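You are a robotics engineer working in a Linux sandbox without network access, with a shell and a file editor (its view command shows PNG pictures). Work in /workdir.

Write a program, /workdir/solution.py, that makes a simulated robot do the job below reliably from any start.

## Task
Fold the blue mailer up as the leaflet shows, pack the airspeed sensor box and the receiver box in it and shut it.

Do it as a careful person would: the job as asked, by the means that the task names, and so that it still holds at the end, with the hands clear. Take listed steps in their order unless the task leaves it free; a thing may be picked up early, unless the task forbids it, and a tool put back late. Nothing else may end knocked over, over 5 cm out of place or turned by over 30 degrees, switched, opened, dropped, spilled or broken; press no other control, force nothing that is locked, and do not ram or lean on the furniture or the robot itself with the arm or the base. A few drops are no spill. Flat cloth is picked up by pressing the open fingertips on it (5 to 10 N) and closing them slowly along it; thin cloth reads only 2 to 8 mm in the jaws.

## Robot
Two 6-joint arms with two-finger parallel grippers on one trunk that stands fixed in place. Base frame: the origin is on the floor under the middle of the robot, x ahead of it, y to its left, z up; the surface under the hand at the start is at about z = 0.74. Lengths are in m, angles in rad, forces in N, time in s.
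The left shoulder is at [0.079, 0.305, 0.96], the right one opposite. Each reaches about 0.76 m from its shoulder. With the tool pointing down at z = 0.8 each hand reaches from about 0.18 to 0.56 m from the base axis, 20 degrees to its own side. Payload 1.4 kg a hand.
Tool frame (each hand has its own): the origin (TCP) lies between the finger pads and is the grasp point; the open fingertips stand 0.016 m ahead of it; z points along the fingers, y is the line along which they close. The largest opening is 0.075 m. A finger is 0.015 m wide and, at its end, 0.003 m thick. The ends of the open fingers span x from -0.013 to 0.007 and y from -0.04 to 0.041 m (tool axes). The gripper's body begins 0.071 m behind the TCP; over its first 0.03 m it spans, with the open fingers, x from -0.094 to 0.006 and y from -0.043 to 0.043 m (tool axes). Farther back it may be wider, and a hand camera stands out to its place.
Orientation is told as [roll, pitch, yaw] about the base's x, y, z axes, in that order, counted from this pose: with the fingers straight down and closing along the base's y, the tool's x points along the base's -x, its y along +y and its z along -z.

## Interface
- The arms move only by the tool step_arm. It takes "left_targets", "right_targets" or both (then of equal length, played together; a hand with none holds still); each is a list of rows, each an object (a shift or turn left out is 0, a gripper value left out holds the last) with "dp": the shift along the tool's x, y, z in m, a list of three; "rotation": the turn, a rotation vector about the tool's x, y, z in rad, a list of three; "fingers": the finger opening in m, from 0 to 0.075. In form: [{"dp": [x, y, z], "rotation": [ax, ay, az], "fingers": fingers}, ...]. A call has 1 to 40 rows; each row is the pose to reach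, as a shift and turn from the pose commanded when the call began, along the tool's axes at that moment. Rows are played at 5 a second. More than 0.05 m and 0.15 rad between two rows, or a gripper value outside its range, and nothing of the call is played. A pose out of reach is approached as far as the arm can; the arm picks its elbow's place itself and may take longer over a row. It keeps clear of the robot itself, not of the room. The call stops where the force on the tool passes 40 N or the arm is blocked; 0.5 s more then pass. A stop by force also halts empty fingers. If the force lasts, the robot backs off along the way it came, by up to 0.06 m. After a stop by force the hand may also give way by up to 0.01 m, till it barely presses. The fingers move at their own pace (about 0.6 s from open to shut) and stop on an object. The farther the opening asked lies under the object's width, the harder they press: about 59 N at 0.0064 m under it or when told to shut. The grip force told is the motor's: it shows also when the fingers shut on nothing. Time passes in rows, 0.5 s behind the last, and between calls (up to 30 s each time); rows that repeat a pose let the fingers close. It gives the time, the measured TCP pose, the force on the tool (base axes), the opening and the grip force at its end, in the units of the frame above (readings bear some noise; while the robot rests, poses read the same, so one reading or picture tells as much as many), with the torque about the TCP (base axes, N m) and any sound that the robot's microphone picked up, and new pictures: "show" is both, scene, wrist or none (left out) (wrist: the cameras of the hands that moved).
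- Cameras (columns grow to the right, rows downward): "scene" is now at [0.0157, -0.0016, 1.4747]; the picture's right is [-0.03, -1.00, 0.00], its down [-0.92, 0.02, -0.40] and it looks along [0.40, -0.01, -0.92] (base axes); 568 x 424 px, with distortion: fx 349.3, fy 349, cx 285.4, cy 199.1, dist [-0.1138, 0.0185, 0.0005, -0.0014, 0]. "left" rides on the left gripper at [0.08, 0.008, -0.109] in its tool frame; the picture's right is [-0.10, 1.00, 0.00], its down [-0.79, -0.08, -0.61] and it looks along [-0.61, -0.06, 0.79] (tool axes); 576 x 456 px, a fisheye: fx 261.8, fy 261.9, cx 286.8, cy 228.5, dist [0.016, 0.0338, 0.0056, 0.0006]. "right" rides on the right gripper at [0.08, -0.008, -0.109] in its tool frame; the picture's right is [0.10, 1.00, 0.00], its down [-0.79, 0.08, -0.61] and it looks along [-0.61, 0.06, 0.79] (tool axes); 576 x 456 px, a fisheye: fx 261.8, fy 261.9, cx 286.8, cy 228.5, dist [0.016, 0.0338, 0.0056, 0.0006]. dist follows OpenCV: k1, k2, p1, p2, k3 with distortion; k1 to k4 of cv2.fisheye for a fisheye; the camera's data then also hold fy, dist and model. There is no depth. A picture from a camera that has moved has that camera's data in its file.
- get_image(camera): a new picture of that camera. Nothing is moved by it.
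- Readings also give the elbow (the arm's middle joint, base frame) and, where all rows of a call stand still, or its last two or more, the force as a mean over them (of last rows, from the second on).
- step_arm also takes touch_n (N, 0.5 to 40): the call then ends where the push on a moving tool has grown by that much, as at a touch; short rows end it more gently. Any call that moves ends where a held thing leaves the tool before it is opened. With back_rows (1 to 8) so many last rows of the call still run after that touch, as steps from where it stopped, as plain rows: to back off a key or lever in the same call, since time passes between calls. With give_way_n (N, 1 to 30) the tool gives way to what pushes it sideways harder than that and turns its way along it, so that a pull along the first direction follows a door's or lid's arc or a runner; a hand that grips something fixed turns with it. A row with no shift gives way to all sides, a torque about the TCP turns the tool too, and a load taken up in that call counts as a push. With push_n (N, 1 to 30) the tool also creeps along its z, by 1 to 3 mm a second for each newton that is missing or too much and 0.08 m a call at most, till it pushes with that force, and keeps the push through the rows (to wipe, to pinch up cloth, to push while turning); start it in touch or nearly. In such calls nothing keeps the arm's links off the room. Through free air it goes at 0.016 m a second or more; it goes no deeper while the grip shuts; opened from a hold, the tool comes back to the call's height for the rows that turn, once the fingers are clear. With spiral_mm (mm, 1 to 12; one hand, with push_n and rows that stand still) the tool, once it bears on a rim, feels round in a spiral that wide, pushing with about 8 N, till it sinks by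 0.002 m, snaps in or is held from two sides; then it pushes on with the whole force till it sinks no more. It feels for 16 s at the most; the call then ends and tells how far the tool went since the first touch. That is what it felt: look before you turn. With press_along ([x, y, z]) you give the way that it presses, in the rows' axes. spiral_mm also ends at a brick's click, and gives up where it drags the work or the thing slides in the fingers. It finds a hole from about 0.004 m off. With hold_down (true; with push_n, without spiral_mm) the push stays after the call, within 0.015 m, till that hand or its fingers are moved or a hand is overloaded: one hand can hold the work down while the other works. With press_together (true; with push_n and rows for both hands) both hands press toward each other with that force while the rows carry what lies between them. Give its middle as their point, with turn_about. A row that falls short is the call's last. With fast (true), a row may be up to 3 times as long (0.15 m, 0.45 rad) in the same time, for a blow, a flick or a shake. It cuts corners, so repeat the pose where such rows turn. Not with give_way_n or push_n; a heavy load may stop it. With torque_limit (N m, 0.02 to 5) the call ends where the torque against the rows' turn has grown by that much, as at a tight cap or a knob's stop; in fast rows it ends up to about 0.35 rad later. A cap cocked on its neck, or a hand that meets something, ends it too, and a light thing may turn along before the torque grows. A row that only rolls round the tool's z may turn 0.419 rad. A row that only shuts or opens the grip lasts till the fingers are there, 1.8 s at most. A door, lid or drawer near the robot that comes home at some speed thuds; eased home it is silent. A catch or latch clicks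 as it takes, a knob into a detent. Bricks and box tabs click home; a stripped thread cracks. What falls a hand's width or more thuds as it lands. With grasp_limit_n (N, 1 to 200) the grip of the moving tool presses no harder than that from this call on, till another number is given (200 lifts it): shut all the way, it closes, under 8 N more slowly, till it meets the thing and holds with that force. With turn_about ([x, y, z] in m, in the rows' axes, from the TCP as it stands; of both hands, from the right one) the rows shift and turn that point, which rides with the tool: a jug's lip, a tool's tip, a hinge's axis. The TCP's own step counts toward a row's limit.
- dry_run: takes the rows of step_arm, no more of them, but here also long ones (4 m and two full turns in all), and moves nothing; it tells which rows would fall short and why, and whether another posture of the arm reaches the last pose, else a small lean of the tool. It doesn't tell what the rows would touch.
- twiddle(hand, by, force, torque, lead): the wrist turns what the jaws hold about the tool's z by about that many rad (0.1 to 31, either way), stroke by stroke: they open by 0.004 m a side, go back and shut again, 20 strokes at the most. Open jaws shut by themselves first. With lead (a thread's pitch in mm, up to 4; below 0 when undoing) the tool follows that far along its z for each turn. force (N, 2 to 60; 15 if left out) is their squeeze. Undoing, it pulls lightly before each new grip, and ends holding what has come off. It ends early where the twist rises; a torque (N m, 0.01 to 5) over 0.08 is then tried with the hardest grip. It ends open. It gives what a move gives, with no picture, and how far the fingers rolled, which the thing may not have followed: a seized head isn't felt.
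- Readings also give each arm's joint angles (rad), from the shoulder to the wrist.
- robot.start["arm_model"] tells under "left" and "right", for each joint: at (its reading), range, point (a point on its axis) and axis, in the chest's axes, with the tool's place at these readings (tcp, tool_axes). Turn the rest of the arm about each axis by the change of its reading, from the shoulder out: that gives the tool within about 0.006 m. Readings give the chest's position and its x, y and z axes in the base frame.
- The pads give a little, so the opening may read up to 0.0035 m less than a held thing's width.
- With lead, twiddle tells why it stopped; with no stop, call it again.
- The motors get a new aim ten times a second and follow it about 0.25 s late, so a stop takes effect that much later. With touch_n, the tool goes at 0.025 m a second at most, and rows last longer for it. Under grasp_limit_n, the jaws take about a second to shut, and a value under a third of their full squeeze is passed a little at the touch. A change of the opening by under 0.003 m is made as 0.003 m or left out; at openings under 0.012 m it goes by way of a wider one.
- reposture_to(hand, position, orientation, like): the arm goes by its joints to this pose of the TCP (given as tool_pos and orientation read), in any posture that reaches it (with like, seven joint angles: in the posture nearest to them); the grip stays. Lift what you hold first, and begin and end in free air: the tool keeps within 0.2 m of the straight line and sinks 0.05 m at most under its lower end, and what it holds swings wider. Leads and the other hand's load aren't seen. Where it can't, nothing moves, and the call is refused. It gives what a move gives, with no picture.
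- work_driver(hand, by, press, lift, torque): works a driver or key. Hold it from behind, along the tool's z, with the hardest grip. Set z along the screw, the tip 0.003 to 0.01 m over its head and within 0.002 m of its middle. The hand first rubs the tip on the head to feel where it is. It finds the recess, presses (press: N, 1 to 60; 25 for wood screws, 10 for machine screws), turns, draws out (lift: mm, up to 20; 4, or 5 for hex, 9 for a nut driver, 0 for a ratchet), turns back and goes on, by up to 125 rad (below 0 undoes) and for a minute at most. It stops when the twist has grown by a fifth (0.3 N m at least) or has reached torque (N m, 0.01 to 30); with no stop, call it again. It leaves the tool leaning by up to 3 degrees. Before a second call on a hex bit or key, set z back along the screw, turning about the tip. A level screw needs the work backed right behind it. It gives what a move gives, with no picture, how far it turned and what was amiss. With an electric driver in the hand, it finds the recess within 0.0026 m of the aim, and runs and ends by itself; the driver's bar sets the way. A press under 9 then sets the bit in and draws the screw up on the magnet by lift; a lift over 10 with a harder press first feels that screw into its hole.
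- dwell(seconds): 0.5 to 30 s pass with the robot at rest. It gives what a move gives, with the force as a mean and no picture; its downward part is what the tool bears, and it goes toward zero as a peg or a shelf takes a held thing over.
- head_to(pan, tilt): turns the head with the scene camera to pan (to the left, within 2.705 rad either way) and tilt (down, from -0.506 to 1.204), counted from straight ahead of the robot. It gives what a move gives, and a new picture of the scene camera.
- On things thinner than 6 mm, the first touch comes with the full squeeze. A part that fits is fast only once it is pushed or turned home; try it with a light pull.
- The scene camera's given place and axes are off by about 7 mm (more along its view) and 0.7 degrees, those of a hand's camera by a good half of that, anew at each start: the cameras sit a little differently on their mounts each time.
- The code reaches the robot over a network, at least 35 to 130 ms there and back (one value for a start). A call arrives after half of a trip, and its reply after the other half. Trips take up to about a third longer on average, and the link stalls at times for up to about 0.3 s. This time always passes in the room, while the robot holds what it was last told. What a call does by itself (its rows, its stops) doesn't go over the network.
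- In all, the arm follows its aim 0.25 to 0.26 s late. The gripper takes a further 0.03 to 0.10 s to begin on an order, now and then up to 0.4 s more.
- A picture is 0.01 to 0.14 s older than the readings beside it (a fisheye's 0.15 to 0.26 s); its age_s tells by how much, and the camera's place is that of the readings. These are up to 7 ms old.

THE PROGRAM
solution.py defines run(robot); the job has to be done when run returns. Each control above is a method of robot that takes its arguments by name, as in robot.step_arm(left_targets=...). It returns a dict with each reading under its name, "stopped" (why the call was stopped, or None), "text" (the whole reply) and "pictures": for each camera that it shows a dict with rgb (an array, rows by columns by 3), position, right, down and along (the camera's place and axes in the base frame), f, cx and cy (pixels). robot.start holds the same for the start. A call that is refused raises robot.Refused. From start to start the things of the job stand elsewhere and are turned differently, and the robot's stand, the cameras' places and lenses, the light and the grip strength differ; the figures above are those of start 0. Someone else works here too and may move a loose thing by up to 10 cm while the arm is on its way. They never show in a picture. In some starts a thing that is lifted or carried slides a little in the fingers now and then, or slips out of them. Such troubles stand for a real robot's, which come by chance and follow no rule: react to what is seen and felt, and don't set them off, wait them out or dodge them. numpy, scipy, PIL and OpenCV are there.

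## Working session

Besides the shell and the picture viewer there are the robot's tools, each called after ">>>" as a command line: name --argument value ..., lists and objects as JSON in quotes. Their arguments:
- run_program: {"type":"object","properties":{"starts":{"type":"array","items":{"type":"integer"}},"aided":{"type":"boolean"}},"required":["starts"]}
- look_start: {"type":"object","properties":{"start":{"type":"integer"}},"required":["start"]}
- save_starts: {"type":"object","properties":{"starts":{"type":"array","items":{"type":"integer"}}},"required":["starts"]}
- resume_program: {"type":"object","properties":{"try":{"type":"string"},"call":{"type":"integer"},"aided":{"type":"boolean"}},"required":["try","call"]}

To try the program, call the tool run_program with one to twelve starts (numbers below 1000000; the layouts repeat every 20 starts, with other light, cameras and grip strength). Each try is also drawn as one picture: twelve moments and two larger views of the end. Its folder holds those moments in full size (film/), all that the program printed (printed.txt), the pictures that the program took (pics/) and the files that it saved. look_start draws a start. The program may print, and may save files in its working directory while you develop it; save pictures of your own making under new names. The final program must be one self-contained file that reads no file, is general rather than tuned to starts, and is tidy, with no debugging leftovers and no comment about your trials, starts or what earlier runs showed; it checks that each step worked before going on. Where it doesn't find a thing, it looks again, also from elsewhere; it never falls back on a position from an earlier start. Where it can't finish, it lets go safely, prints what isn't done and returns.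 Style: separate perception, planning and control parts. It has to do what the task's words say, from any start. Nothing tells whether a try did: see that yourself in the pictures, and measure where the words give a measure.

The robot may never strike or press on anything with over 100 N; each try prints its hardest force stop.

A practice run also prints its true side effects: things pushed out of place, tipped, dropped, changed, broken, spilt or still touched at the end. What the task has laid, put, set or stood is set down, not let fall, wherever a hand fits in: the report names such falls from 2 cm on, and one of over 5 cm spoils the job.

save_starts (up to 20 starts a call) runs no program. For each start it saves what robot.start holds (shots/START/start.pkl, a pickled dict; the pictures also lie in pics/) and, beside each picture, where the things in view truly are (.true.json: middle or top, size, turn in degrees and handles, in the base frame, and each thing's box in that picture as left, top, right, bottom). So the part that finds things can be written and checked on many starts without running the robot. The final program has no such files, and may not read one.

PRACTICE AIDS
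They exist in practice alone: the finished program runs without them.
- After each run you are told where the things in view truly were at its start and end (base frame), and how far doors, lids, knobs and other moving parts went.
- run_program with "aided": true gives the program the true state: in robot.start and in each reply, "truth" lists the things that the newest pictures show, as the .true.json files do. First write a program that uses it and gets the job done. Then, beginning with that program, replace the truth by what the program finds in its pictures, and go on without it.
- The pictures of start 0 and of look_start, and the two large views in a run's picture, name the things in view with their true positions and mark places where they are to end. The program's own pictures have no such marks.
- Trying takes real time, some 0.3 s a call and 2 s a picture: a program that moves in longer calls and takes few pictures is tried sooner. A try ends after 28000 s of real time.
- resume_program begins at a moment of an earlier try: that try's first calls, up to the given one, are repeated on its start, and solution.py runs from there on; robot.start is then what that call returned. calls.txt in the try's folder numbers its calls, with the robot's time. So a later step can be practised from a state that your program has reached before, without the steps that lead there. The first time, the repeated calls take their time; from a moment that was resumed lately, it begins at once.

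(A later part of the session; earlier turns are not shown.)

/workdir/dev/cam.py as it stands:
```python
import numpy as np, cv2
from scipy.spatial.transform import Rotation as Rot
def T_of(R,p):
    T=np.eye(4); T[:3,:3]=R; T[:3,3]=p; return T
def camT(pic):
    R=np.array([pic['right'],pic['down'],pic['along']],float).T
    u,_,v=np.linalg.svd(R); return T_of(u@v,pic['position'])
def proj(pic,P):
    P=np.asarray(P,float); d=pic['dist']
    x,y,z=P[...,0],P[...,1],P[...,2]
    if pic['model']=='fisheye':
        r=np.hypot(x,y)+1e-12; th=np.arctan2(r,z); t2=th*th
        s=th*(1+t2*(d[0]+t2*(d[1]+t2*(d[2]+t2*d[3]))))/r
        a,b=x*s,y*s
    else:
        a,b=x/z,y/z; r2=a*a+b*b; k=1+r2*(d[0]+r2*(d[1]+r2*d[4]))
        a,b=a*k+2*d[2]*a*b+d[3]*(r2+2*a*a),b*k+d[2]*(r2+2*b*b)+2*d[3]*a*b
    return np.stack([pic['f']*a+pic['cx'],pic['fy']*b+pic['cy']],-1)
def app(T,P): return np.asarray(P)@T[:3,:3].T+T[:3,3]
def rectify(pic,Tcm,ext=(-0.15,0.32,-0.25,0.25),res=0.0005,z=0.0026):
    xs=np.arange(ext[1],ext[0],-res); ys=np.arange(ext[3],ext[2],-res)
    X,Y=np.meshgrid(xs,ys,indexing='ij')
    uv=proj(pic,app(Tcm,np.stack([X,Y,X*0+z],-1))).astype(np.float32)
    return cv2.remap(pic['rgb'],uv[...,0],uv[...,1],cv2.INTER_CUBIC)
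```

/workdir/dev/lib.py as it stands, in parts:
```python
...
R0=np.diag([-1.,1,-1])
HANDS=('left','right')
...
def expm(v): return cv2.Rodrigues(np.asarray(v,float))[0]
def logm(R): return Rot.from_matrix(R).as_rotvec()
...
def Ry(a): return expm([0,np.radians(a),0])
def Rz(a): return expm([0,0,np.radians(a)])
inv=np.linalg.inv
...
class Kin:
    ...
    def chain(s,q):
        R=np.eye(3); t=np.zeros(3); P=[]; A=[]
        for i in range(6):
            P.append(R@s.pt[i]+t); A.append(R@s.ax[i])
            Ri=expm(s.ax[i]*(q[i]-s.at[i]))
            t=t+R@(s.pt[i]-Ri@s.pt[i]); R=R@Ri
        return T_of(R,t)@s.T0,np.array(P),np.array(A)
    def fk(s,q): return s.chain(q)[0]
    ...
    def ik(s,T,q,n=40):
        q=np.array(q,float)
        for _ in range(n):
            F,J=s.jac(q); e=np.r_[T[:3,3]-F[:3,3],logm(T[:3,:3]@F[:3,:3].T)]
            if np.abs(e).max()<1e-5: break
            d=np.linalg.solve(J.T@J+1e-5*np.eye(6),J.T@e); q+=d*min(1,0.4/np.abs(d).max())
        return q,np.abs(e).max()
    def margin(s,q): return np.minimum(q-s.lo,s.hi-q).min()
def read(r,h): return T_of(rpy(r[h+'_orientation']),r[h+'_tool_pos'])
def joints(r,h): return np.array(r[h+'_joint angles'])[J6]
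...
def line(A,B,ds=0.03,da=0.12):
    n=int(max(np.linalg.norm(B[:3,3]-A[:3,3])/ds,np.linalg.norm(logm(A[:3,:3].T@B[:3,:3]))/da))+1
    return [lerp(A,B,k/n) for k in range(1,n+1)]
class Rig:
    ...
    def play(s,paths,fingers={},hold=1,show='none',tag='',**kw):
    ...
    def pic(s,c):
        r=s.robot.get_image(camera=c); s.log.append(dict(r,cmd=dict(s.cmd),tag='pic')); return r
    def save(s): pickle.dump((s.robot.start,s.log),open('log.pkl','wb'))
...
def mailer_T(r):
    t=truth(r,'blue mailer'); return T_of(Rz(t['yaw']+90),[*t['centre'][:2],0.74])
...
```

>>> run_program --starts '[9]' --aided true

```text
start 9: the program ran to its end; ended at 144 s after 46 calls; force stops 0; side effects: none; picture: runs/004_start9/film.png
truly, at the start (base frame, m): blue mailer middle [0.315, -0.036, 0.741], turned -68.0 degrees; airspeed sensor box middle [0.467, 0.218, 0.749], turned -48.0 degrees; blue mailer inside top [0.319, -0.035, 0.743], turned -68.0 degrees; receiver box middle [0.572, -0.236, 0.749], turned -75.0 degrees; carbon tube middle [0.367, 0.462, 0.759], turned 0.0 degrees; spruce stringer middle [0.367, 0.422, 0.758], turned 0.0 degrees; leading edge strip middle [0.367, 0.375, 0.765], turned 0.0 degrees; battery pack middle [0.357, -0.465, 0.75], turned -86.0 degrees; strip holder middle [0.367, 0.38, 0.75], turned -90.0 degrees; trailing edge strip middle [0.367, 0.312, 0.76], turned 0.0 degrees; clamp bar middle [0.337, -0.615, 0.746], turned -90.0 degrees; autopilot middle [0.462, -0.465, 0.748], turned -180.0 degrees; satellite antenna middle [0.552, -0.465, 0.773], turned -90.0 degrees; peg strip middle [0.337, -0.765, 0.749], turned -90.0 degrees; blue mailer right inner wall middle [0.387, -0.217, 0.741], turned to 0.0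 degrees (shut 90.0, open 0.0); antenna holder middle [0.552, -0.465, 0.75], turned -90.0 degrees
truly, at the end (base frame, m): blue mailer middle [0.315, -0.036, 0.741], turned -68.0 degrees; airspeed sensor box middle [0.467, 0.218, 0.749], turned -48.0 degrees; blue mailer inside top [0.319, -0.035, 0.743], turned -68.0 degrees; receiver box middle [0.572, -0.236, 0.749], turned -75.0 degrees; carbon tube middle [0.367, 0.462, 0.759], turned 0.0 degrees; spruce stringer middle [0.367, 0.422, 0.758], turned 0.0 degrees; leading edge strip middle [0.367, 0.375, 0.765], turned 0.0 degrees; battery pack middle [0.357, -0.465, 0.75], turned -86.0 degrees; strip holder middle [0.367, 0.38, 0.75], turned -90.0 degrees; trailing edge strip middle [0.367, 0.312, 0.76], turned 0.0 degrees; clamp bar middle [0.337, -0.615, 0.746], turned -90.0 degrees; autopilot middle [0.462, -0.465, 0.748], turned -180.0 degrees; satellite antenna middle [0.552, -0.465, 0.773], turned -90.0 degrees; peg strip middle [0.337, -0.765, 0.749], turned -90.0 degrees; blue mailer right inner wall middle [0.387, -0.217, 0.741], turned to 0.0 degrees (shut 90.0, open 0.0); antenna holder middle [0.552, -0.465, 0.75], turned -90.0 degrees
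truly, parts that move: blue mailer right inner wall turns from 90 (shut) to 0 (open) degrees: 0 at the start, 0 to 0 on the way, 0 at the end; blue mailer front wall turns from 90 (shut) to 0 (open) degrees: 0 at the start, 0 to 0 on the way, 0 at the end; blue mailer left front ear turns from 90 (shut) to 0 (open) degrees: -0 at the start, -0 to -0 on the way, -0 at the end; blue mailer left outer wall turns from 90 (shut) to 0 (open) degrees: -0 at the start, -0 to -0 on the way, -0 at the end; blue mailer left wall top turns from 90 (shut) to 0 (open) degrees: 0 at the start, 0 to 0 on the way, 0 at the end; blue mailer back wall turns from 90 (shut) to 0 (open) degrees: -0 at the start, -0 to -0 on the way, -0 at the end; blue mailer right front ear turns from 90 (shut) to 0 (open) degrees: -0 at the start, -0 to -0 on the way, -0 at the end; blue mailer left back ear turns from 90 (shut) to 0 (open) degrees: 0 at the start, 0 to 0 on the way, 0 at the end
right [-0.0004 -0.0005  0.0005] [ 0.0053 -0.0056  0.0052] [-0.0004  0.0001 -0.0001]
right [-0.0017 -0.0002  0.0012] [ 0.004  -0.003   0.0004] [-0.0001  0.0003  0.0003]
right [-0.0005 -0.0013 -0.0018] [-0.0076  0.006   0.0058] [0.0005 0.0003 0.0005]
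right [-0.0011 -0.0021  0.0021] [-0.0036 -0.0039 -0.0001] [-0.0003 -0.     -0.0003]
left [ 0.0005 -0.0002  0.0011] [-0.0015 -0.0031  0.0025] [ 0.0002  0.0005 -0.0003]
left [ 0.0003  0.0001 -0.0005] [ 0.0028  0.0031 -0.005 ] [-0.0001  0.0005  0.0001]
left [-0.0007 -0.0011  0.0005] [-0.0031 -0.0007 -0.0031] [-0.     -0.      0.0002]
left [ 0.0007  0.0009 -0.0014] [0.0066 0.0039 0.002 ] [-0.0005  0.      0.0001]
```

```bash
cd /workdir; cat > dev/outl.py <<'EOF'
from lib import *
from scipy.optimize import least_squares
from scipy.ndimage import map_coordinates as mc, gaussian_filter as gf
half=np.array([(-110,0),(-113,7),(-119.5,9),(-119.5,105),(-107,134),(-100,141),(-92,142),(-60,142),(-56.5,142.1),(-56.5,163),(-52,163.1),(-52,225),(52,225),(52,163.1),(56.5,163),(56.5,142.1),(60,142),(92,142),(100,141),(107,134),(119,105),(120,90),(135,113),(165,132),(195,139),(205,137),(228,84),(232,78),(275,78),(285,72),(288,62),(288,0)])/1000
def full(half): return np.vstack([half,half[-2:0:-1]*[1,-1]])
def samples(poly,ds=0.004):
    P=[];N=[]
    for a,b in zip(poly,np.roll(poly,-1,0)):
        L=np.linalg.norm(b-a); n=int(L/ds)
        if n<1: continue
        t=(np.arange(n)+.5)/n; P.append(a+t[:,None]*(b-a)); N.append(np.tile([-(b-a)[1]/L,(b-a)[0]/L],(n,1)))
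    return np.vstack(P),np.vstack(N)
def feat(rgb):
    f=gf(rgb.astype(np.float32),(0.7,0.7,0)); return (f[...,2]-f[...,0])/(f[...,2]+f[...,0]+10)
def upd(T,x): return T_of(expm(x[3:6]),x[:3])@T
def fit(pic,Tcm,poly,ranges=(45,30,20,10,5,3,3),th=0.0026):
    F=feat(pic['rgb']); P2,N2=samples(poly); T=Tcm
    for rg in ranges:
        c=inv(T)[:3,3]; facing=((c[:2]-P2)*N2).sum(1)>0
        P=np.c_[P2,np.where(facing,0,th)]; Tn=np.c_[N2[:,1],-N2[:,0],N2[:,0]*0]
        uv=proj(pic,app(T,P)); t=proj(pic,app(T,P+Tn*1e-3))-uv; n=np.c_[-t[:,1],t[:,0]]; n/=np.linalg.norm(n,axis=1)[:,None]
        n*=np.sign(((proj(pic,app(T,P+np.c_[N2,N2[:,0]*0]*1e-3))-uv)*n).sum(1))[:,None]
        s=np.arange(-rg-3,rg+3.1,0.5); Q=uv[:,None]+s[None,:,None]*n[:,None]
        V=mc(F,[Q[...,1],Q[...,0]],order=1,cval=0)
        cr=(V[:,6:-7]>0)&(V[:,7:-6]<=0)&(V[:,1:-12]>0.15)&(V[:,12:-1]<-0.12)
        d=np.where(cr,np.abs(s[6:-7]),1e9); k=d.argmin(1); ok=d.min(1)<1e8; k+=6; i=np.arange(len(k))
        off=s[k]+0.5*V[i,k]/(V[i,k]-V[i,k+1]+1e-9); tg=(uv+off[:,None]*n)[ok]
        if ok.sum()<20: return T,0,9,None
        res=lambda x:np.r_[((proj(pic,app(upd(T,x),P[ok]))-tg)*n[ok]).sum(1),x[:3]*(300 if rg>10 else 10),x[3:]*(30 if rg>10 else 1)]
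        sol=least_squares(res,np.zeros(6),loss='cauchy',f_scale=max(0.7,rg/5)); T=upd(T,sol.x)
    return T,ok.sum(),np.median(np.abs(sol.fun[:-6])),(P[ok],tg)
if __name__=='__main__':
    st,L=pickle.load(open('runs/004_start9/log.pkl','rb')); M=mailer_T(st)
    acc=[];out=[]
    for r in L:
        for h,p in r['pictures'].items():
            T0=inv(camT(p))@M; T,n,e,_=fit(p,T0,full(half)); D=M@inv(T)
            print(h,n,round(e,2),(D-camT(p))[:3,3],np.degrees(logm(camT(p)[:3,:3].T@D[:3,:3])).round(1))
            out.append((h,r,T,n,e))
            if n>90 and e<1.3:
                im=rectify(p,T,ext=(-0.14,0.31,-0.24,0.24),res=0.0004).astype(np.float32); ok=np.abs(feat(im))>0.1
                ok=cv2.morphologyEx(ok.astype(np.uint8),cv2.MORPH_CLOSE,np.ones((21,21)))>0
                im[~ok]=np.nan; acc.append(im.astype(np.float16)); acc.append(im[:,::-1].astype(np.float16))
    S=np.zeros(acc[0].shape);C=np.zeros(acc[0].shape)
    for a in acc: S+=np.nan_to_num(a);C+=~np.isnan(a)
    m=(S/np.maximum(C,1)*1.6).clip(0,255).astype(np.uint8); cv2.imwrite('tmp/mean.png',m[...,::-1])
    pickle.dump([(h,joints(r,h),camT(r['pictures'][h]),read(r,h),T,n,e) for h,r,T,n,e in out],open('tmp/cal9.pkl','wb'))
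EOF
cd /workdir; time python3 dev/outl.py
```

```text
right 175 0.35 [-0.0033  0.0087 -0.0074] [-1.6 -0.6 -3.3]
right 257 0.74 [-0.0034  0.0099 -0.0034] [-0.6 -0.9 -3. ]
right 227 0.61 [-0.0008  0.0052 -0.0019] [-2.1  0.6 -3.2]
right 267 0.57 [-0.0019  0.0063 -0.0027] [-1.5  0.1 -3.8]
right 140 0.41 [-0.0023 -0.0064  0.0006] [-1.3  3.  -1.3]
right 273 0.37 [-0.0028  0.0102 -0.0036] [-0.7 -0.3 -3.6]
right 282 0.37 [0.0013 0.0064 0.0002] [-1.6  0.3 -3.4]
right 278 0.29 [-0.0005  0.0093  0.0035] [ 0.2  0.2 -3.9]
right 228 0.41 [-0.0004  0.0061 -0.0011] [-1.7  0.2 -3.1]
right 237 0.44 [-0.004  -0.0039 -0.0045] [-2.3  2.3 -0.2]
right 249 0.57 [-0.0046  0.0067 -0.0079] [-2.6 -0.6 -3. ]
right 110 0.63 [-0.0047 -0.0027 -0.0121] [-2.4  2.1 -2.4]
right 267 0.44 [-0.0049 -0.0011 -0.0055] [-2.   2.3 -0.8]
right 134 0.52 [-0.0059  0.0099 -0.0096] [-1.1 -0.9 -3.2]
right 249 0.54 [-0.0054 -0.0028 -0.0041] [-2.3  2.7 -0.7]
right 166 0.33 [ 0.0019  0.0087 -0.0029] [-1.5  0.1 -2. ]
right 217 0.86 [-0.0033 -0.0027 -0.0084] [-3.3  1.9 -2. ]
right 177 0.4 [-0.0032  0.0091 -0.0048] [-0.1 -0.9 -3.8]
right 308 0.56 [-0.0021  0.0014 -0.0071] [-2.7  1.2 -2.8]
right 219 0.62 [-0.0021 -0.0035 -0.0039] [-2.4  2.2 -1. ]
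right 217 0.69 [-0.0059 -0.0018 -0.0068] [-3.1  2.1 -1.3]
right 255 0.6 [-0.0028 -0.0013 -0.007 ] [-3.1  2.  -1.5]
left 292 0.51 [ 0.0019 -0.0004 -0.0002] [ 1.6 -1.5 -0.2]
left 208 0.35 [ 0.0068  0.0046 -0.0023] [ 3.  -1.1  2.1]
left 227 0.44 [ 0.0068  0.004  -0.0085] [1.  0.8 3.2]
left 238 0.54 [ 0.0061 -0.0016 -0.0035] [ 3.  -0.8  1.5]
left 206 0.4 [ 0.0061  0.0015 -0.0072] [ 2.9 -1.5  1.7]
left 169 0.4 [ 0.0065 -0.0013 -0.0041] [ 2.7 -2.2 -0.3]
left 242 0.53 [ 0.0083  0.0077 -0.0091] [-0.2  0.3  3.5]
left 249 0.42 [ 0.0063  0.0027 -0.0035] [1.8 0.1 3. ]
left 213 0.77 [ 0.0056  0.0009 -0.0048] [0.6 1.1 2.9]
left 241 0.66 [ 0.0052  0.0008 -0.003 ] [ 2.  -2.6  0.4]
left 231 0.55 [ 0.0027 -0.0008  0.0005] [ 2.3 -1.2  0.2]
left 213 0.31 [ 0.0031  0.001  -0.0024] [ 3.1 -1.1  1.4]
left 171 0.37 [-0.0001  0.002  -0.0042] [ 3. -1.  1.]
left 298 0.31 [ 0.0004 -0.0002  0.0008] [ 2.  -1.2 -0.4]
left 260 0.61 [ 0.0057  0.0017 -0.0044] [1.1 0.8 2.1]
left 297 0.38 [ 0.0029 -0.0009 -0.0006] [1.7 0.5 1.5]
left 220 0.46 [ 0.0084  0.0047 -0.003 ] [ 2.8 -0.6  2.5]
left 208 0.61 [ 0.0079 -0.0027 -0.0042] [ 3.1 -0.2  2. ]
left 239 0.54 [ 0.0038  0.002  -0.0048] [0.9 0.7 2.4]
left 182 0.36 [ 0.0082  0.0016 -0.005 ] [1.9 1.4 1.7]
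left 234 0.47 [ 0.0082  0.0037 -0.0033] [1.8 0.4 2.9]
left 281 0.59 [ 0.006  -0.0007 -0.0033] [2.1 0.2 2.2]
real	0m13.477s
user	0m12.339s
sys	0m1.547s
```

View /workdir/tmp/mean.png

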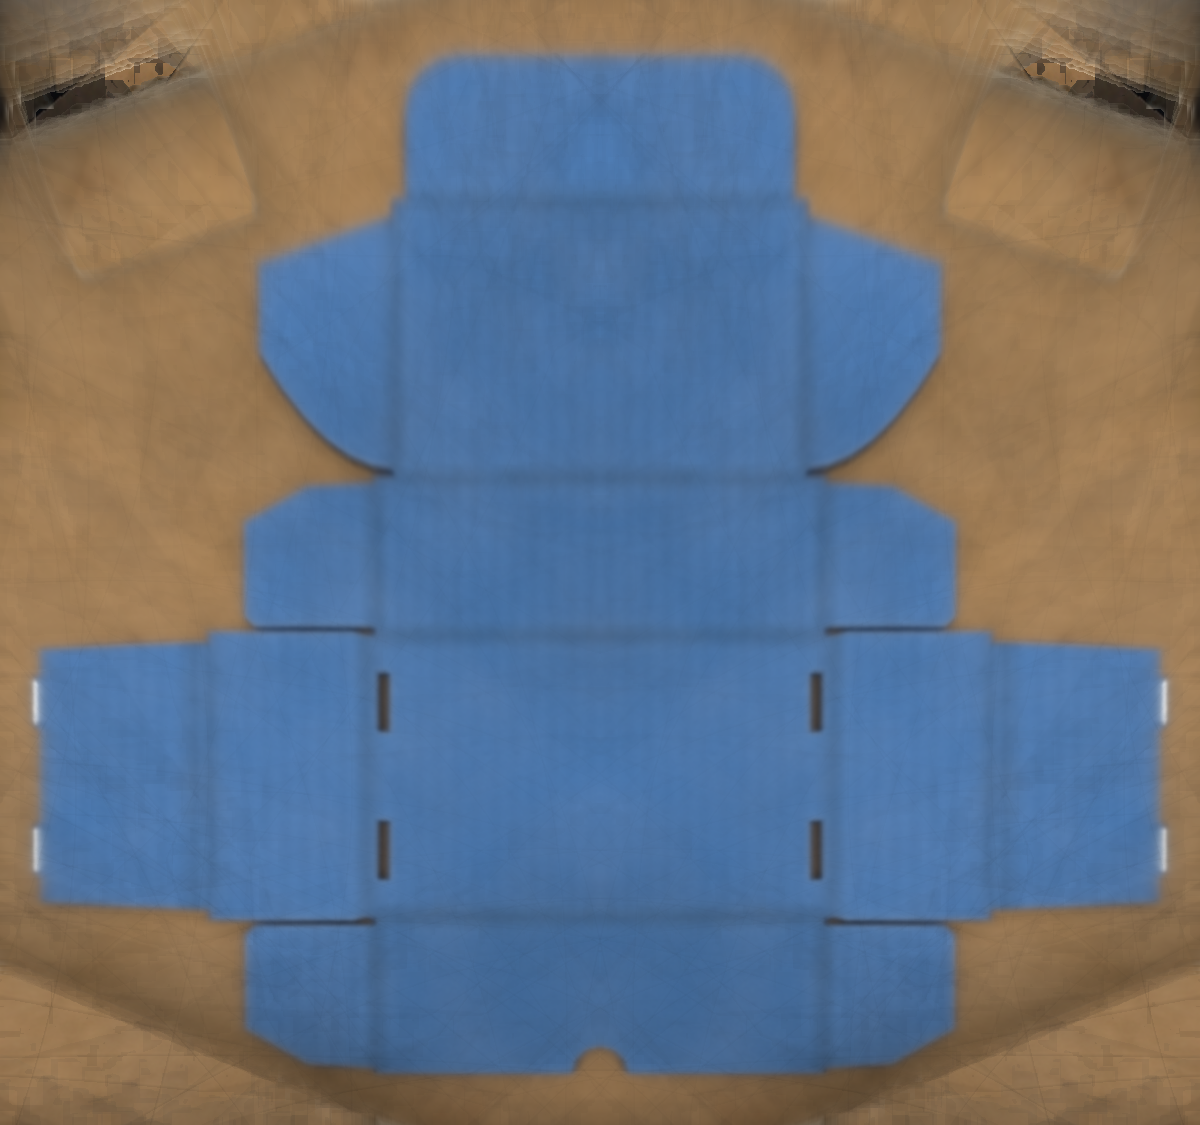

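```bash
cd /workdir; python3 - <<'EOF'
import re
s=open('dev/outl.py').read()
s=re.sub(r"half=np.array\(.*\n","half=np.array([(-109.5,0),(-112.4,7),(-119.5,10),(-119.5,90),(-117.2,90.1),(-115.6,119),(-101.2,141.6),(-61,141.6),(-57.2,141.7),(-57.2,156.2),(-53.4,156.3),(-53.4,163),(-50.6,223.6),(50.6,223.6),(53.4,163),(53.4,156.3),(57.2,156.2),(57.2,141.7),(61,141.6),(101.2,141.6),(115.6,119),(117,92),(120.4,88),(126.8,101),(135,111.5),(144,120),(156,129),(168.8,136),(204,136),(223,84),(229,82),(230,77.6),(268,77.6),(278,75),(285.3,67.6),(288,57.6),(288,0)])/1000\n",s,1)
open('dev/outl.py','w').write(s)
EOF
python3 dev/outl.py | awk '{print $2,$3}' | tr '\n' ';'; cat > dev/kcal.py <<'EOF'
from lib import *
from scipy.optimize import least_squares
st,L=pickle.load(open('runs/004_start9/log.pkl','rb')); D=pickle.load(open('tmp/cal9.pkl','rb')); M0=mailer_T(st)
K={h:Kin(st,h) for h in HANDS}
cm={}
for r in L:
    for h in r['pictures']: cm.setdefault(h,[]).append(r)
def run(mode):
    def res(x):
        M=M0@T_of(Rz(x[0]),[x[1]/1e3,x[2]/1e3,x[3]/1e3]); out=[]; pr=[x[:4]/[0.3,0.3,0.3,0.3]]
        for h,q,C,Tr,T,n,e in D:
            y=x[4:][HANDS.index(h)*24:][:24]; k=K[h]
            q,_=k.ik(Tr,q,3); F,P,A=k.chain(q)
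            # gravity torque: point masses
            ms=[(1.5,(P[1]+P[2])/2,1),(1.0,(P[2]+P[3])/2,2),(0.45,P[4],3),(0.4,P[5],4),(0.7,app(F,[-0.04,0,-0.1]),5)]
            tau=np.array([sum(np.cross(c-P[i],[0,0,-9.81*m])@A[i] for m,c,j in ms if j>=i) for i in range(6)])
            dq=np.radians(y[:6])
            if mode>=1: dq=dq+np.radians(y[12:18])*tau/np.array([1,8,5,1,0.5,0.1])
            if mode>=2: dq=dq+np.radians(y[18:24])*np.tanh(tau/0.03)
            Cm=k.fk(q+dq)@inv(Tr)@C@T_of(expm(np.radians(y[9:12])),y[6:9]/1e3)
            E=inv(Cm)@M@inv(T)
            tip=app(inv(C)@Tr,[0,0,0.016])
            out.append(np.r_[(app(E,tip)-tip)*1e3,np.degrees(logm(E[:3,:3]))*3])
        for i in range(2): pr.append(x[4+24*i:][:24]/np.r_[[3]*6,[3]*3,[.5]*3,[2]*12])
        return np.r_[np.ravel(out),np.concatenate(pr)]
    s=least_squares(res,np.zeros(52),loss='soft_l1',diff_step=None,x_scale=1.0)
    print('mode',mode,'M',s.x[:4].round(2)); 
    for i in range(2): print(HANDS[i],s.x[4+24*i:][:24].round(2).reshape(4,6)[:2+mode].tolist())
    R=s.fun[:len(D)*6].reshape(-1,6); print('rms',R[:22].std(0).round(2),R[22:].std(0).round(2)); return R
for m in range(3): R=run(m)
EOF
time python3 dev/kcal.py
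```

```text
180 0.16;257 0.34;229 0.21;262 0.25;151 0.17;268 0.23;284 0.17;281 0.27;232 0.19;243 0.25;250 0.18;111 0.25;262 0.19;136 0.16;245 0.24;168 0.22;218 0.26;183 0.31;310 0.26;218 0.25;223 0.29;253 0.2;292 0.34;213 0.15;232 0.25;235 0.27;211 0.25;170 0.19;236 0.22;247 0.21;211 0.24;248 0.24;231 0.25;233 0.23;172 0.15;305 0.3;255 0.29;289 0.23;223 0.25;207 0.24;244 0.27;183 0.21;230 0.21;284 0.23;mode 0 M [ 0.88  2.3   2.62 -0.11]
left [[-1.07, 1.11, -0.48, 1.7, 0.88, -1.41], [-3.29, 1.2, 4.28, 0.15, -0.08, 0.17]]
right [[1.66, -0.39, 1.49, -3.17, 0.75, -1.73], [-1.28, 2.85, 2.76, -0.39, -0.25, -0.17]]
rms [1.45 1.2  0.96 0.96 0.97 0.57] [1.32 1.21 1.36 1.04 0.68 0.72]
mode 1 M [ 0.56  0.87  0.99 -0.01]
left [[-0.77, 0.15, 0.65, 2.03, 0.94, -1.44], [-3.39, -0.22, 5.6, 0.19, -0.17, 0.09], [-0.0, 0.83, -1.9, 1.23, -0.38, 0.66]]
right [[1.45, -2.14, 1.11, -2.98, 0.81, -1.59], [-1.03, 1.1, 4.91, -0.57, -0.15, -0.11], [0.0, 0.8, 0.96, 0.29, 0.77, 0.28]]
rms [1.12 1.07 0.96 1.11 1.   0.58] [1.1  1.11 0.96 0.93 0.65 0.64]
mode 2 M [0.57 0.82 0.9  0.  ]
left [[-0.75, 0.14, 0.45, 2.05, 0.92, -1.4], [-3.28, -0.2, 5.55, 0.18, -0.17, 0.09], [0.0, 0.8, -1.94, 1.48, 0.3, 0.1], [-0.0, 0.06, 0.2, -0.13, -0.25, 0.27]]
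right [[1.45, -1.55, 0.81, -2.94, 0.82, -1.6], [-1.01, 0.98, 5.02, -0.58, -0.13, -0.1], [-0.0, 0.83, 0.9, 0.2, 0.31, 0.07], [0.0, -0.64, 0.35, 0.08, 0.16, 0.22]]
rms [1.12 1.1  0.98 1.08 1.   0.55] [1.15 1.04 1.   0.94 0.64 0.58]<stdin>:3: DeprecationWarning: 'count' is passed as positional argument

real	1m10.184s
user	1m13.314s
sys	0m0.044s
```

```bash
cd /workdir; cat >> dev/lib.py <<'EOF'
class CRig(Rig):
    """Works in true mailer coordinates with given calibration."""
    def __init__(s,robot,dq,cm,M):
        super().__init__(robot); s.dq={h:np.radians(dq[h]) for h in HANDS}; s.M=M; s.cm=cm
        s.goal={h:s.true(h) for h in HANDS}; s.q={h:joints(s.r,h)+s.dq[h] for h in HANDS}
    def true(s,h,r=None):
        r=r or s.r; k=s.kin[h]; q,_=k.ik(read(r,h),joints(r,h),3); return inv(s.M)@k.fk(q+s.dq[h])
    def tip(s,h): return app(s.true(h),[0,0,0.016])
    def run(s,paths,fingers={},**kw):
        out={}
        for h,P in paths.items():
            k=s.kin[h]; out[h]=[]
            for T in P:
                q,e=k.ik(s.M@T,s.q[h]); s.q[h]=q
                if e>1e-3 or k.margin(q-s.dq[h])<0.01: raise RuntimeError(f'unreachable {h} {q} {T[:3,3]}')
                out[h].append(k.fk(q-s.dq[h]))
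            s.goal[h]=P[-1]
        return s.play(out,fingers,**kw)
    def via(s,h,Ts,f=None,ds=0.03,da=0.12,**kw):
        P=[];A=s.goal[h]
        for T in Ts: P+=line(A,T,ds,da); A=T
        return s.run({h:P},{} if f is None else {h:f},**kw)
def tool(tip,R,at=(0,0,0.016)): return T_of(R,np.array(tip)-R@np.array(at))
DQ9=dict(left=[-1.07,1.11,-0.48,1.7,0.88,-1.41],right=[1.66,-0.39,1.49,-3.17,0.75,-1.73])
CM9=dict(left=[-3.29,1.2,4.28,0.15,-0.08,0.17],right=[-1.28,2.85,2.76,-0.39,-0.25,-0.17])
M9=T_of(Rz(22),[0.315,-0.036,0.74])@T_of(Rz(0.88),[0.0023,0.0026,0])
EOF
cat > solution.py <<'EOF'
import sys; sys.path.insert(0,'/workdir/dev')
from lib import *
def run(robot):
    g=CRig(robot,DQ9,CM9,T_of(np.eye(3),[0,0,0.74]))
    # left camera looks level at the right gripper
    g.via('left',[tool([0.36,0.10,0.14],Rz(-90)@Ry(-45)@R0)],f=0.075)
    for yaw,f in ((0,0.075),(0,0.0),(90,0.0),(90,0.075),(45,0.075),(-80,0.075),(-80,0)):
        g.via('right',[tool([0.31,-0.06,0.15],Rz(yaw)@R0)],f=f,hold=4); g.pic('left')
    g.via('left',[tool([0.3,0.25,0.2],R0)])
    for R,p in ((R0,[0.42,-0.25,0]),(Rz(60)@Ry(-45)@R0,[0.42,-0.25,0])):
        g.via('right',[tool(np.add(p,[0,0,0.03]),R)],f=0)
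        for z in (0.012,0.008,0.004,0.002,0,-0.002,-0.004,-0.008,-0.012,-0.02,0.01):
            r=g.via('right',[tool(np.add(p,[0,0,z]),R)],hold=2)
            print(z,g.tip('right')-p,r['right_mean force'],r['right_gripper_width'])
    g.save()
EOF
```

```text
(no output)
```

>>> run_program --starts '[9]'

```text
start 9: the program crashed; ended at 19 s after 11 calls; force stops 0; side effects: none; picture: runs/005_start9/film.png
truly, at the start (base frame, m): blue mailer middle [0.315, -0.036, 0.741], turned -68.0 degrees; airspeed sensor box middle [0.467, 0.218, 0.749], turned -48.0 degrees; blue mailer inside top [0.319, -0.035, 0.743], turned -68.0 degrees; receiver box middle [0.572, -0.236, 0.749], turned -75.0 degrees; carbon tube middle [0.367, 0.462, 0.759], turned 0.0 degrees; spruce stringer middle [0.367, 0.422, 0.758], turned 0.0 degrees; leading edge strip middle [0.367, 0.375, 0.765], turned 0.0 degrees; battery pack middle [0.357, -0.465, 0.75], turned -86.0 degrees; strip holder middle [0.367, 0.38, 0.75], turned -90.0 degrees; trailing edge strip middle [0.367, 0.312, 0.76], turned 0.0 degrees; clamp bar middle [0.337, -0.615, 0.746], turned -90.0 degrees; autopilot middle [0.462, -0.465, 0.748], turned -180.0 degrees; satellite antenna middle [0.552, -0.465, 0.773], turned -90.0 degrees; peg strip middle [0.337, -0.765, 0.749], turned -90.0 degrees; blue mailer right inner wall middle [0.387, -0.217, 0.741], turned to 0.0 degrees (shut 90.0, open 0.0); antenna holder middle [0.552, -0.465, 0.75], turned -90.0 degrees
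truly, at the end (base frame, m): blue mailer middle [0.315, -0.036, 0.741], turned -68.0 degrees; airspeed sensor box middle [0.467, 0.218, 0.749], turned -48.0 degrees; blue mailer inside top [0.319, -0.035, 0.743], turned -68.0 degrees; receiver box middle [0.572, -0.236, 0.749], turned -75.0 degrees; blue mailer left back ear middle [0.353, 0.103, 0.741], turned to 0.0 degrees (shut 90.0, open 0.0); blue mailer left lid wing middle [0.439, 0.126, 0.741], turned to 0.0 degrees (shut 90.0, open 0.0); blue mailer left outer wall middle [0.269, 0.08, 0.741], turned to -0.0 degrees (shut 90.0, open 0.0); blue mailer front wall middle [0.234, -0.069, 0.741], turned to 0.0 degrees (shut 90.0, open 0.0); blue mailer left wall top middle [0.256, 0.112, 0.741], turned to 0.0 degrees (shut 90.0, open 0.0); blue mailer back wall middle [0.397, -0.004, 0.741], turned to -0.0 degrees (shut 90.0, open 0.0); blue mailer left inner wall middle [0.243, 0.144, 0.741], turned to 0.0 degrees (shut 90.0, open 0.0); blue mailer right outer wall middle [0.362, -0.152, 0.741], turned to -0.0 degrees (shut 90.0, open 0.0); blue mailer right front ear middle [0.278, -0.175, 0.741], turned to -0.0 degrees (shut 90.0, open 0.0); blue mailer lid middle [0.477, 0.028, 0.741], turned to -0.0 degrees (shut 90.0, open 0.0); blue mailer right back ear middle [0.439, -0.111, 0.741], turned to 0.0 degrees (shut 90.0, open 0.0); blue mailer right wall top middle [0.375, -0.185, 0.741], turned to 0.0 degrees (shut 90.0, open 0.0)
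truly, parts that move: blue mailer right inner wall turns from 90 (shut) to 0 (open) degrees: 0 at the start, 0 to 0 on the way, 0 at the end; blue mailer left back ear turns from 90 (shut) to 0 (open) degrees: 0 at the start, 0 to 0 on the way, 0 at the end; blue mailer left lid wing turns from 90 (shut) to 0 (open) degrees: 0 at the start, 0 to 0 on the way, 0 at the end; blue mailer left outer wall turns from 90 (shut) to 0 (open) degrees: -0 at the start, -0 to -0 on the way, -0 at the end; blue mailer left wall top turns from 90 (shut) to 0 (open) degrees: 0 at the start, 0 to 0 on the way, 0 at the end; blue mailer back wall turns from 90 (shut) to 0 (open) degrees: -0 at the start, -0 to -0 on the way, -0 at the end; blue mailer left inner wall turns from 90 (shut) to 0 (open) degrees: 0 at the start, 0 to 0 on the way, 0 at the end; blue mailer lid turns from 90 (shut) to 0 (open) degrees: -0 at the start, -0 to -0 on the way, -0 at the end
Traceback (most recent call last):
  File "solution.py", line 8, in run
    g.via('right',[tool([0.31,-0.06,0.15],Rz(yaw)@R0)],f=f,hold=4); g.pic('left')
    ~~~~~^^^^^^^^^^^^^^^^^^^^^^^^^^^^^^^^^^^^^^^^^^^^^^^^^^^^^^^^^
  File "/workdir/dev/lib.py", line 117, in via
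    return s.run({h:P},{} if f is None else {h:f},**kw)
           ~~~~~^^^^^^^^^^^^^^^^^^^^^^^^^^^^^^^^^^^^^^^
  File "/workdir/dev/lib.py", line 110, in run
    if e>1e-3 or k.margin(q-s.dq[h])<0.01: raise RuntimeError(f'unreachable {h} {q} {T[:3,3]}')
                                           ^^^^^^^^^^^^^^^^^^^^^^^^^^^^^^^^^^^^^^^^^^^^^^^^^^^^
RuntimeError: unreachable right [0.6515 0.2356 1.8584 1.0476 1.5709 2.0481] [ 0.31  -0.06   0.166]
```

```bash
cd /workdir; sed -i 's/(-80,0.075),(-80,0)/(-70,0.075),(-70,0)/' solution.py
```

```text
(no output)
```

>>> run_program --starts '[9]'

```text
start 9: the program ran to its end; ended at 63 s after 40 calls; force stops 0; side effects: none; picture: runs/006_start9/film.png
truly, at the start (base frame, m): blue mailer middle [0.315, -0.036, 0.741], turned -68.0 degrees; airspeed sensor box middle [0.467, 0.218, 0.749], turned -48.0 degrees; blue mailer inside top [0.319, -0.035, 0.743], turned -68.0 degrees; receiver box middle [0.572, -0.236, 0.749], turned -75.0 degrees; carbon tube middle [0.367, 0.462, 0.759], turned 0.0 degrees; spruce stringer middle [0.367, 0.422, 0.758], turned 0.0 degrees; leading edge strip middle [0.367, 0.375, 0.765], turned 0.0 degrees; battery pack middle [0.357, -0.465, 0.75], turned -86.0 degrees; strip holder middle [0.367, 0.38, 0.75], turned -90.0 degrees; trailing edge strip middle [0.367, 0.312, 0.76], turned 0.0 degrees; clamp bar middle [0.337, -0.615, 0.746], turned -90.0 degrees; autopilot middle [0.462, -0.465, 0.748], turned -180.0 degrees; satellite antenna middle [0.552, -0.465, 0.773], turned -90.0 degrees; peg strip middle [0.337, -0.765, 0.749], turned -90.0 degrees; blue mailer right inner wall middle [0.387, -0.217, 0.741], turned to 0.0 degrees (shut 90.0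, open 0.0); antenna holder middle [0.552, -0.465, 0.75], turned -90.0 degrees
truly, at the end (base frame, m): blue mailer middle [0.315, -0.036, 0.741], turned -68.0 degrees; airspeed sensor box middle [0.467, 0.218, 0.749], turned -48.0 degrees; blue mailer inside top [0.319, -0.035, 0.743], turned -68.0 degrees; receiver box middle [0.572, -0.236, 0.749], turned -75.0 degrees; blue mailer right inner wall middle [0.387, -0.217, 0.741], turned to 0.0 degrees (shut 90.0, open 0.0); blue mailer right wall top middle [0.375, -0.185, 0.741], turned to 0.0 degrees (shut 90.0, open 0.0); blue mailer right outer wall middle [0.362, -0.152, 0.741], turned to -0.0 degrees (shut 90.0, open 0.0); blue mailer right back ear middle [0.439, -0.111, 0.741], turned to 0.0 degrees (shut 90.0, open 0.0); blue mailer right front ear middle [0.278, -0.175, 0.741], turned to -0.0 degrees (shut 90.0, open 0.0); autopilot middle [0.462, -0.465, 0.748], turned -180.0 degrees; battery pack middle [0.357, -0.465, 0.75], turned -86.0 degrees; trailing edge strip middle [0.367, 0.312, 0.76], turned 0.0 degrees; blue mailer right lid wing middle [0.517, -0.069, 0.741], turned to 0.0 degrees (shut 90.0, open 0.0); antenna holder middle [0.552, -0.465, 0.75], turned -90.0 degrees; leading edge strip middle [0.367, 0.375, 0.765], turned 0.0 degrees; blue mailer left inner wall middle [0.243, 0.144, 0.741], turned to 0.0 degrees (shut 90.0, open 0.0)
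truly, parts that move: blue mailer right inner wall turns from 90 (shut) to 0 (open) degrees: 0 at the start, 0 to 0 on the way, 0 at the end; blue mailer left back ear turns from 90 (shut) to 0 (open) degrees: 0 at the start, 0 to 0 on the way, 0 at the end; blue mailer left lid wing turns from 90 (shut) to 0 (open) degrees: 0 at the start, 0 to 0 on the way, 0 at the end; blue mailer left outer wall turns from 90 (shut) to 0 (open) degrees: -0 at the start, -0 to -0 on the way, -0 at the end; blue mailer left wall top turns from 90 (shut) to 0 (open) degrees: 0 at the start, 0 to 0 on the way, 0 at the end; blue mailer back wall turns from 90 (shut) to 0 (open) degrees: -0 at the start, -0 to -0 on the way, -0 at the end; blue mailer left inner wall turns from 90 (shut) to 0 (open) degrees: 0 at the start, 0 to 0 on the way, 0 at the end; blue mailer lid turns from 90 (shut) to 0 (open) degrees: -0 at the start, -0 to -0 on the way, -0 at the end
0.012 [0.001  0.0004 0.0125] [-1.0, 0.15, 0.69] 0.0
0.008 [0.0003 0.0004 0.0088] [0.94, 0.13, 0.12] 0.0
0.004 [0.0018 0.0003 0.006 ] [-0.09, 0.24, 0.77] 0.0
0.002 [0.0012 0.0001 0.0032] [-0.76, -0.12, 1.07] 0.0
0 [0.0017 0.0002 0.0018] [-0.39, -0.24, 0.77] 0.0
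-0.002 [ 0.0008  0.0007 -0.    ] [-0.12, -0.67, 0.49] 0.0
-0.004 [ 0.0011 -0.0001 -0.0017] [-1.21, 0.29, 0.78] 0.0
-0.008 [ 0.0013 -0.0003 -0.0044] [-0.83, -0.03, 1.67] 0.0
-0.012 [ 0.0014 -0.0001 -0.0044] [-1.26, -0.21, 2.99] 0.0
-0.02 [ 0.0015 -0.0004 -0.0048] [-2.43, 0.0, 7.38] 0.0
0.01 [-0.0025  0.      0.0075] [-0.3, 0.15, -0.92] 0.0
0.012 [ 0.0002 -0.0003  0.0143] [0.62, 0.35, 0.73] 0.0
0.008 [ 0.0008 -0.0003  0.0099] [0.1, 0.36, 0.92] 0.0
0.004 [ 0.0004 -0.0004  0.0056] [-0.16, 0.15, 0.97] 0.0
0.002 [ 0.0006 -0.0003  0.0043] [-0.05, -0.18, 0.68] 0.0
0 [ 0.0006 -0.0004  0.0014] [0.11, 0.2, 0.25] 0.0
-0.002 [ 0.001  -0.0001  0.0005] [-0.4, -0.41, 1.47] 0.0
-0.004 [ 0.001  -0.      0.0004] [-2.39, -1.09, 5.22] 0.0
-0.008 [0.0006 0.0007 0.0001] [-3.81, -1.29, 7.69] 0.0
-0.012 [ 0.0006  0.0006 -0.0001] [-5.48, -2.85, 11.19] 0.0
-0.02 [ 0.0006  0.0004 -0.0004] [-8.93, -5.15, 17.36] 0.0
0.01 [-0.0018  0.0015  0.0088] [0.71, -0.54, -1.23] 0.0
```

```bash
cd /workdir; cat > dev/gripview.py <<'EOF'
from lib import *
st,L=pickle.load(open('runs/006_start9/log.pkl','rb'))
class F: start=st
g=CRig(F,DQ9,CM9,np.eye(4))
ims=[]
for r in L:
    if r['tag']!='pic': continue
    p=r['pictures']['left']; y=np.array(CM9['left'])
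    C=g.true('left',r)@inv(read(r,'left'))@camT(p)@T_of(expm(np.radians(y[3:])),y[:3]/1e3)
    Tct=inv(C)@g.true('right',r); c=inv(Tct)[:3,3]; print(c,r['right_gripper_width'])
    if abs(c[1])>abs(c[0]): A=np.array([[1,0,0],[0,0,1],[0,-1,0]]).T; off=np.array([0,np.sign(c[1])*r['right_gripper_width']/2,0])
    else: A=np.array([[0,1,0],[0,0,1],[1,0,0]]).T; off=np.zeros(3)
    u=np.arange(-0.12,0.12,0.0004); v=np.arange(-0.19,0.03,0.0004); U,V=np.meshgrid(u,v)
    uv=proj(p,app(Tct,np.stack([U,V,U*0],-1)@A.T+off)).astype(np.float32)
    im=cv2.remap(p['rgb'],uv[...,0],uv[...,1],cv2.INTER_CUBIC); im=(255*(im/255.)**0.55).astype(np.uint8)
    for a in np.arange(-0.1,0.11,0.02):
        for b in np.arange(-0.18,0.03,0.02): cv2.circle(im,(int((a+0.12)/0.0004),int((b+0.19)/0.0004)),3 if abs(a)+abs(b)<1e-6 else 1,(255,0,0),-1)
    ims.append(im[...,::-1])
ims=[ims[i] for i in (0,1,2,3,5,6)]
cv2.imwrite('tmp/a.png',np.vstack([np.hstack(ims[:3]),np.hstack(ims[3:])]))
EOF
python3 dev/gripview.py
```

```text
Traceback (most recent call last):
  File "/workdir/dev/gripview.py", line 9, in <module>
    C=g.true('left',r)@inv(read(r,'left'))@camT(p)@T_of(expm(np.radians(y[3:])),y[:3]/1e3)
      ~~~~~~^^^^^^^^^^
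  File "/workdir/dev/lib.py", line 102, in true
    r=r or s.r; k=s.kin[h]; q,_=k.ik(read(r,h),joints(r,h),3); return inv(s.M)@k.fk(q+s.dq[h])
                                     ~~~~^^^^^
  File "/workdir/dev/lib.py", line 42, in read
    def read(r,h): return T_of(rpy(r[h+'_orientation']),r[h+'_tool_pos'])
                                   ~^^^^^^^^^^^^^^^^^^
KeyError: 'left_orientation'
```

View /workdir/tmp/a.png

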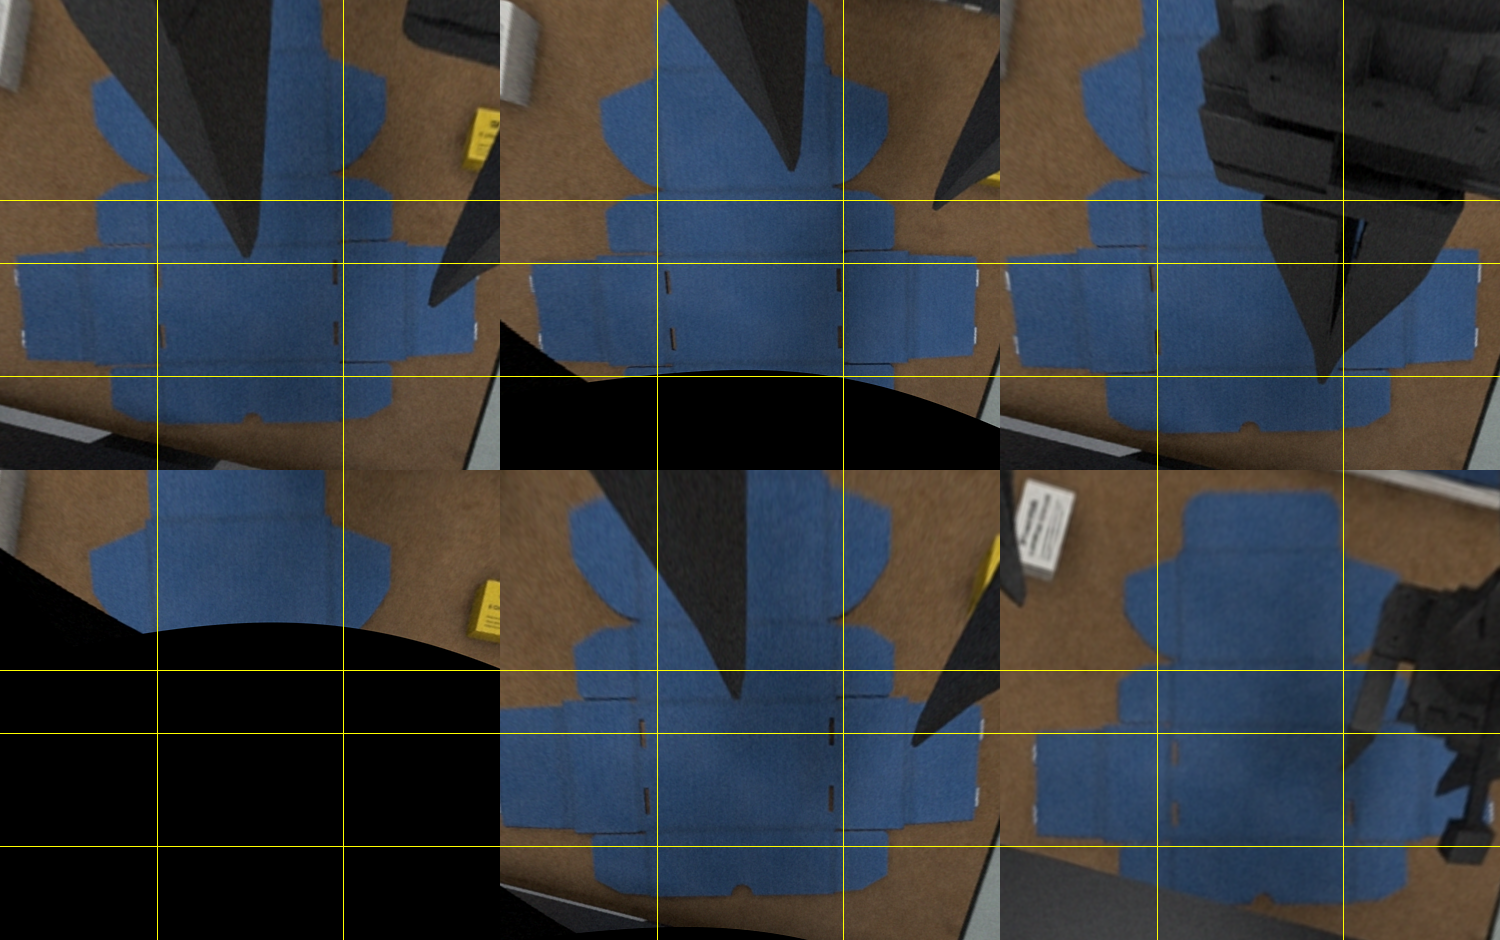

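```bash
cd /workdir; sed -i "s/^for r in L:/for r,r2 in zip(L,L[1:]):/; s/if r\['tag'\]!='pic'/if r2['tag']!='pic'/; s/p=r\['pictures'\]/p=r2['pictures']/" dev/gripview.py; sed -i "s/s.log.append(dict(r,cmd=dict(s.cmd),tag='pic')); return r/r={**s.r,**r}; s.log.append(dict(r,cmd=dict(s.cmd),tag='pic')); return r/" dev/lib.py; python3 dev/gripview.py
```

```text
[-0.054   0.3043 -0.0062] 0.0749
[-0.0537  0.3031 -0.0041] 0.0
[-0.3027 -0.0509 -0.0101] 0.0
[-0.3027 -0.0528 -0.0088] 0.0749
[-0.2525  0.1743 -0.0057] 0.0749
[ 0.2658  0.1523 -0.0081] 0.0749
[ 0.266   0.1525 -0.0082] 0.0
```

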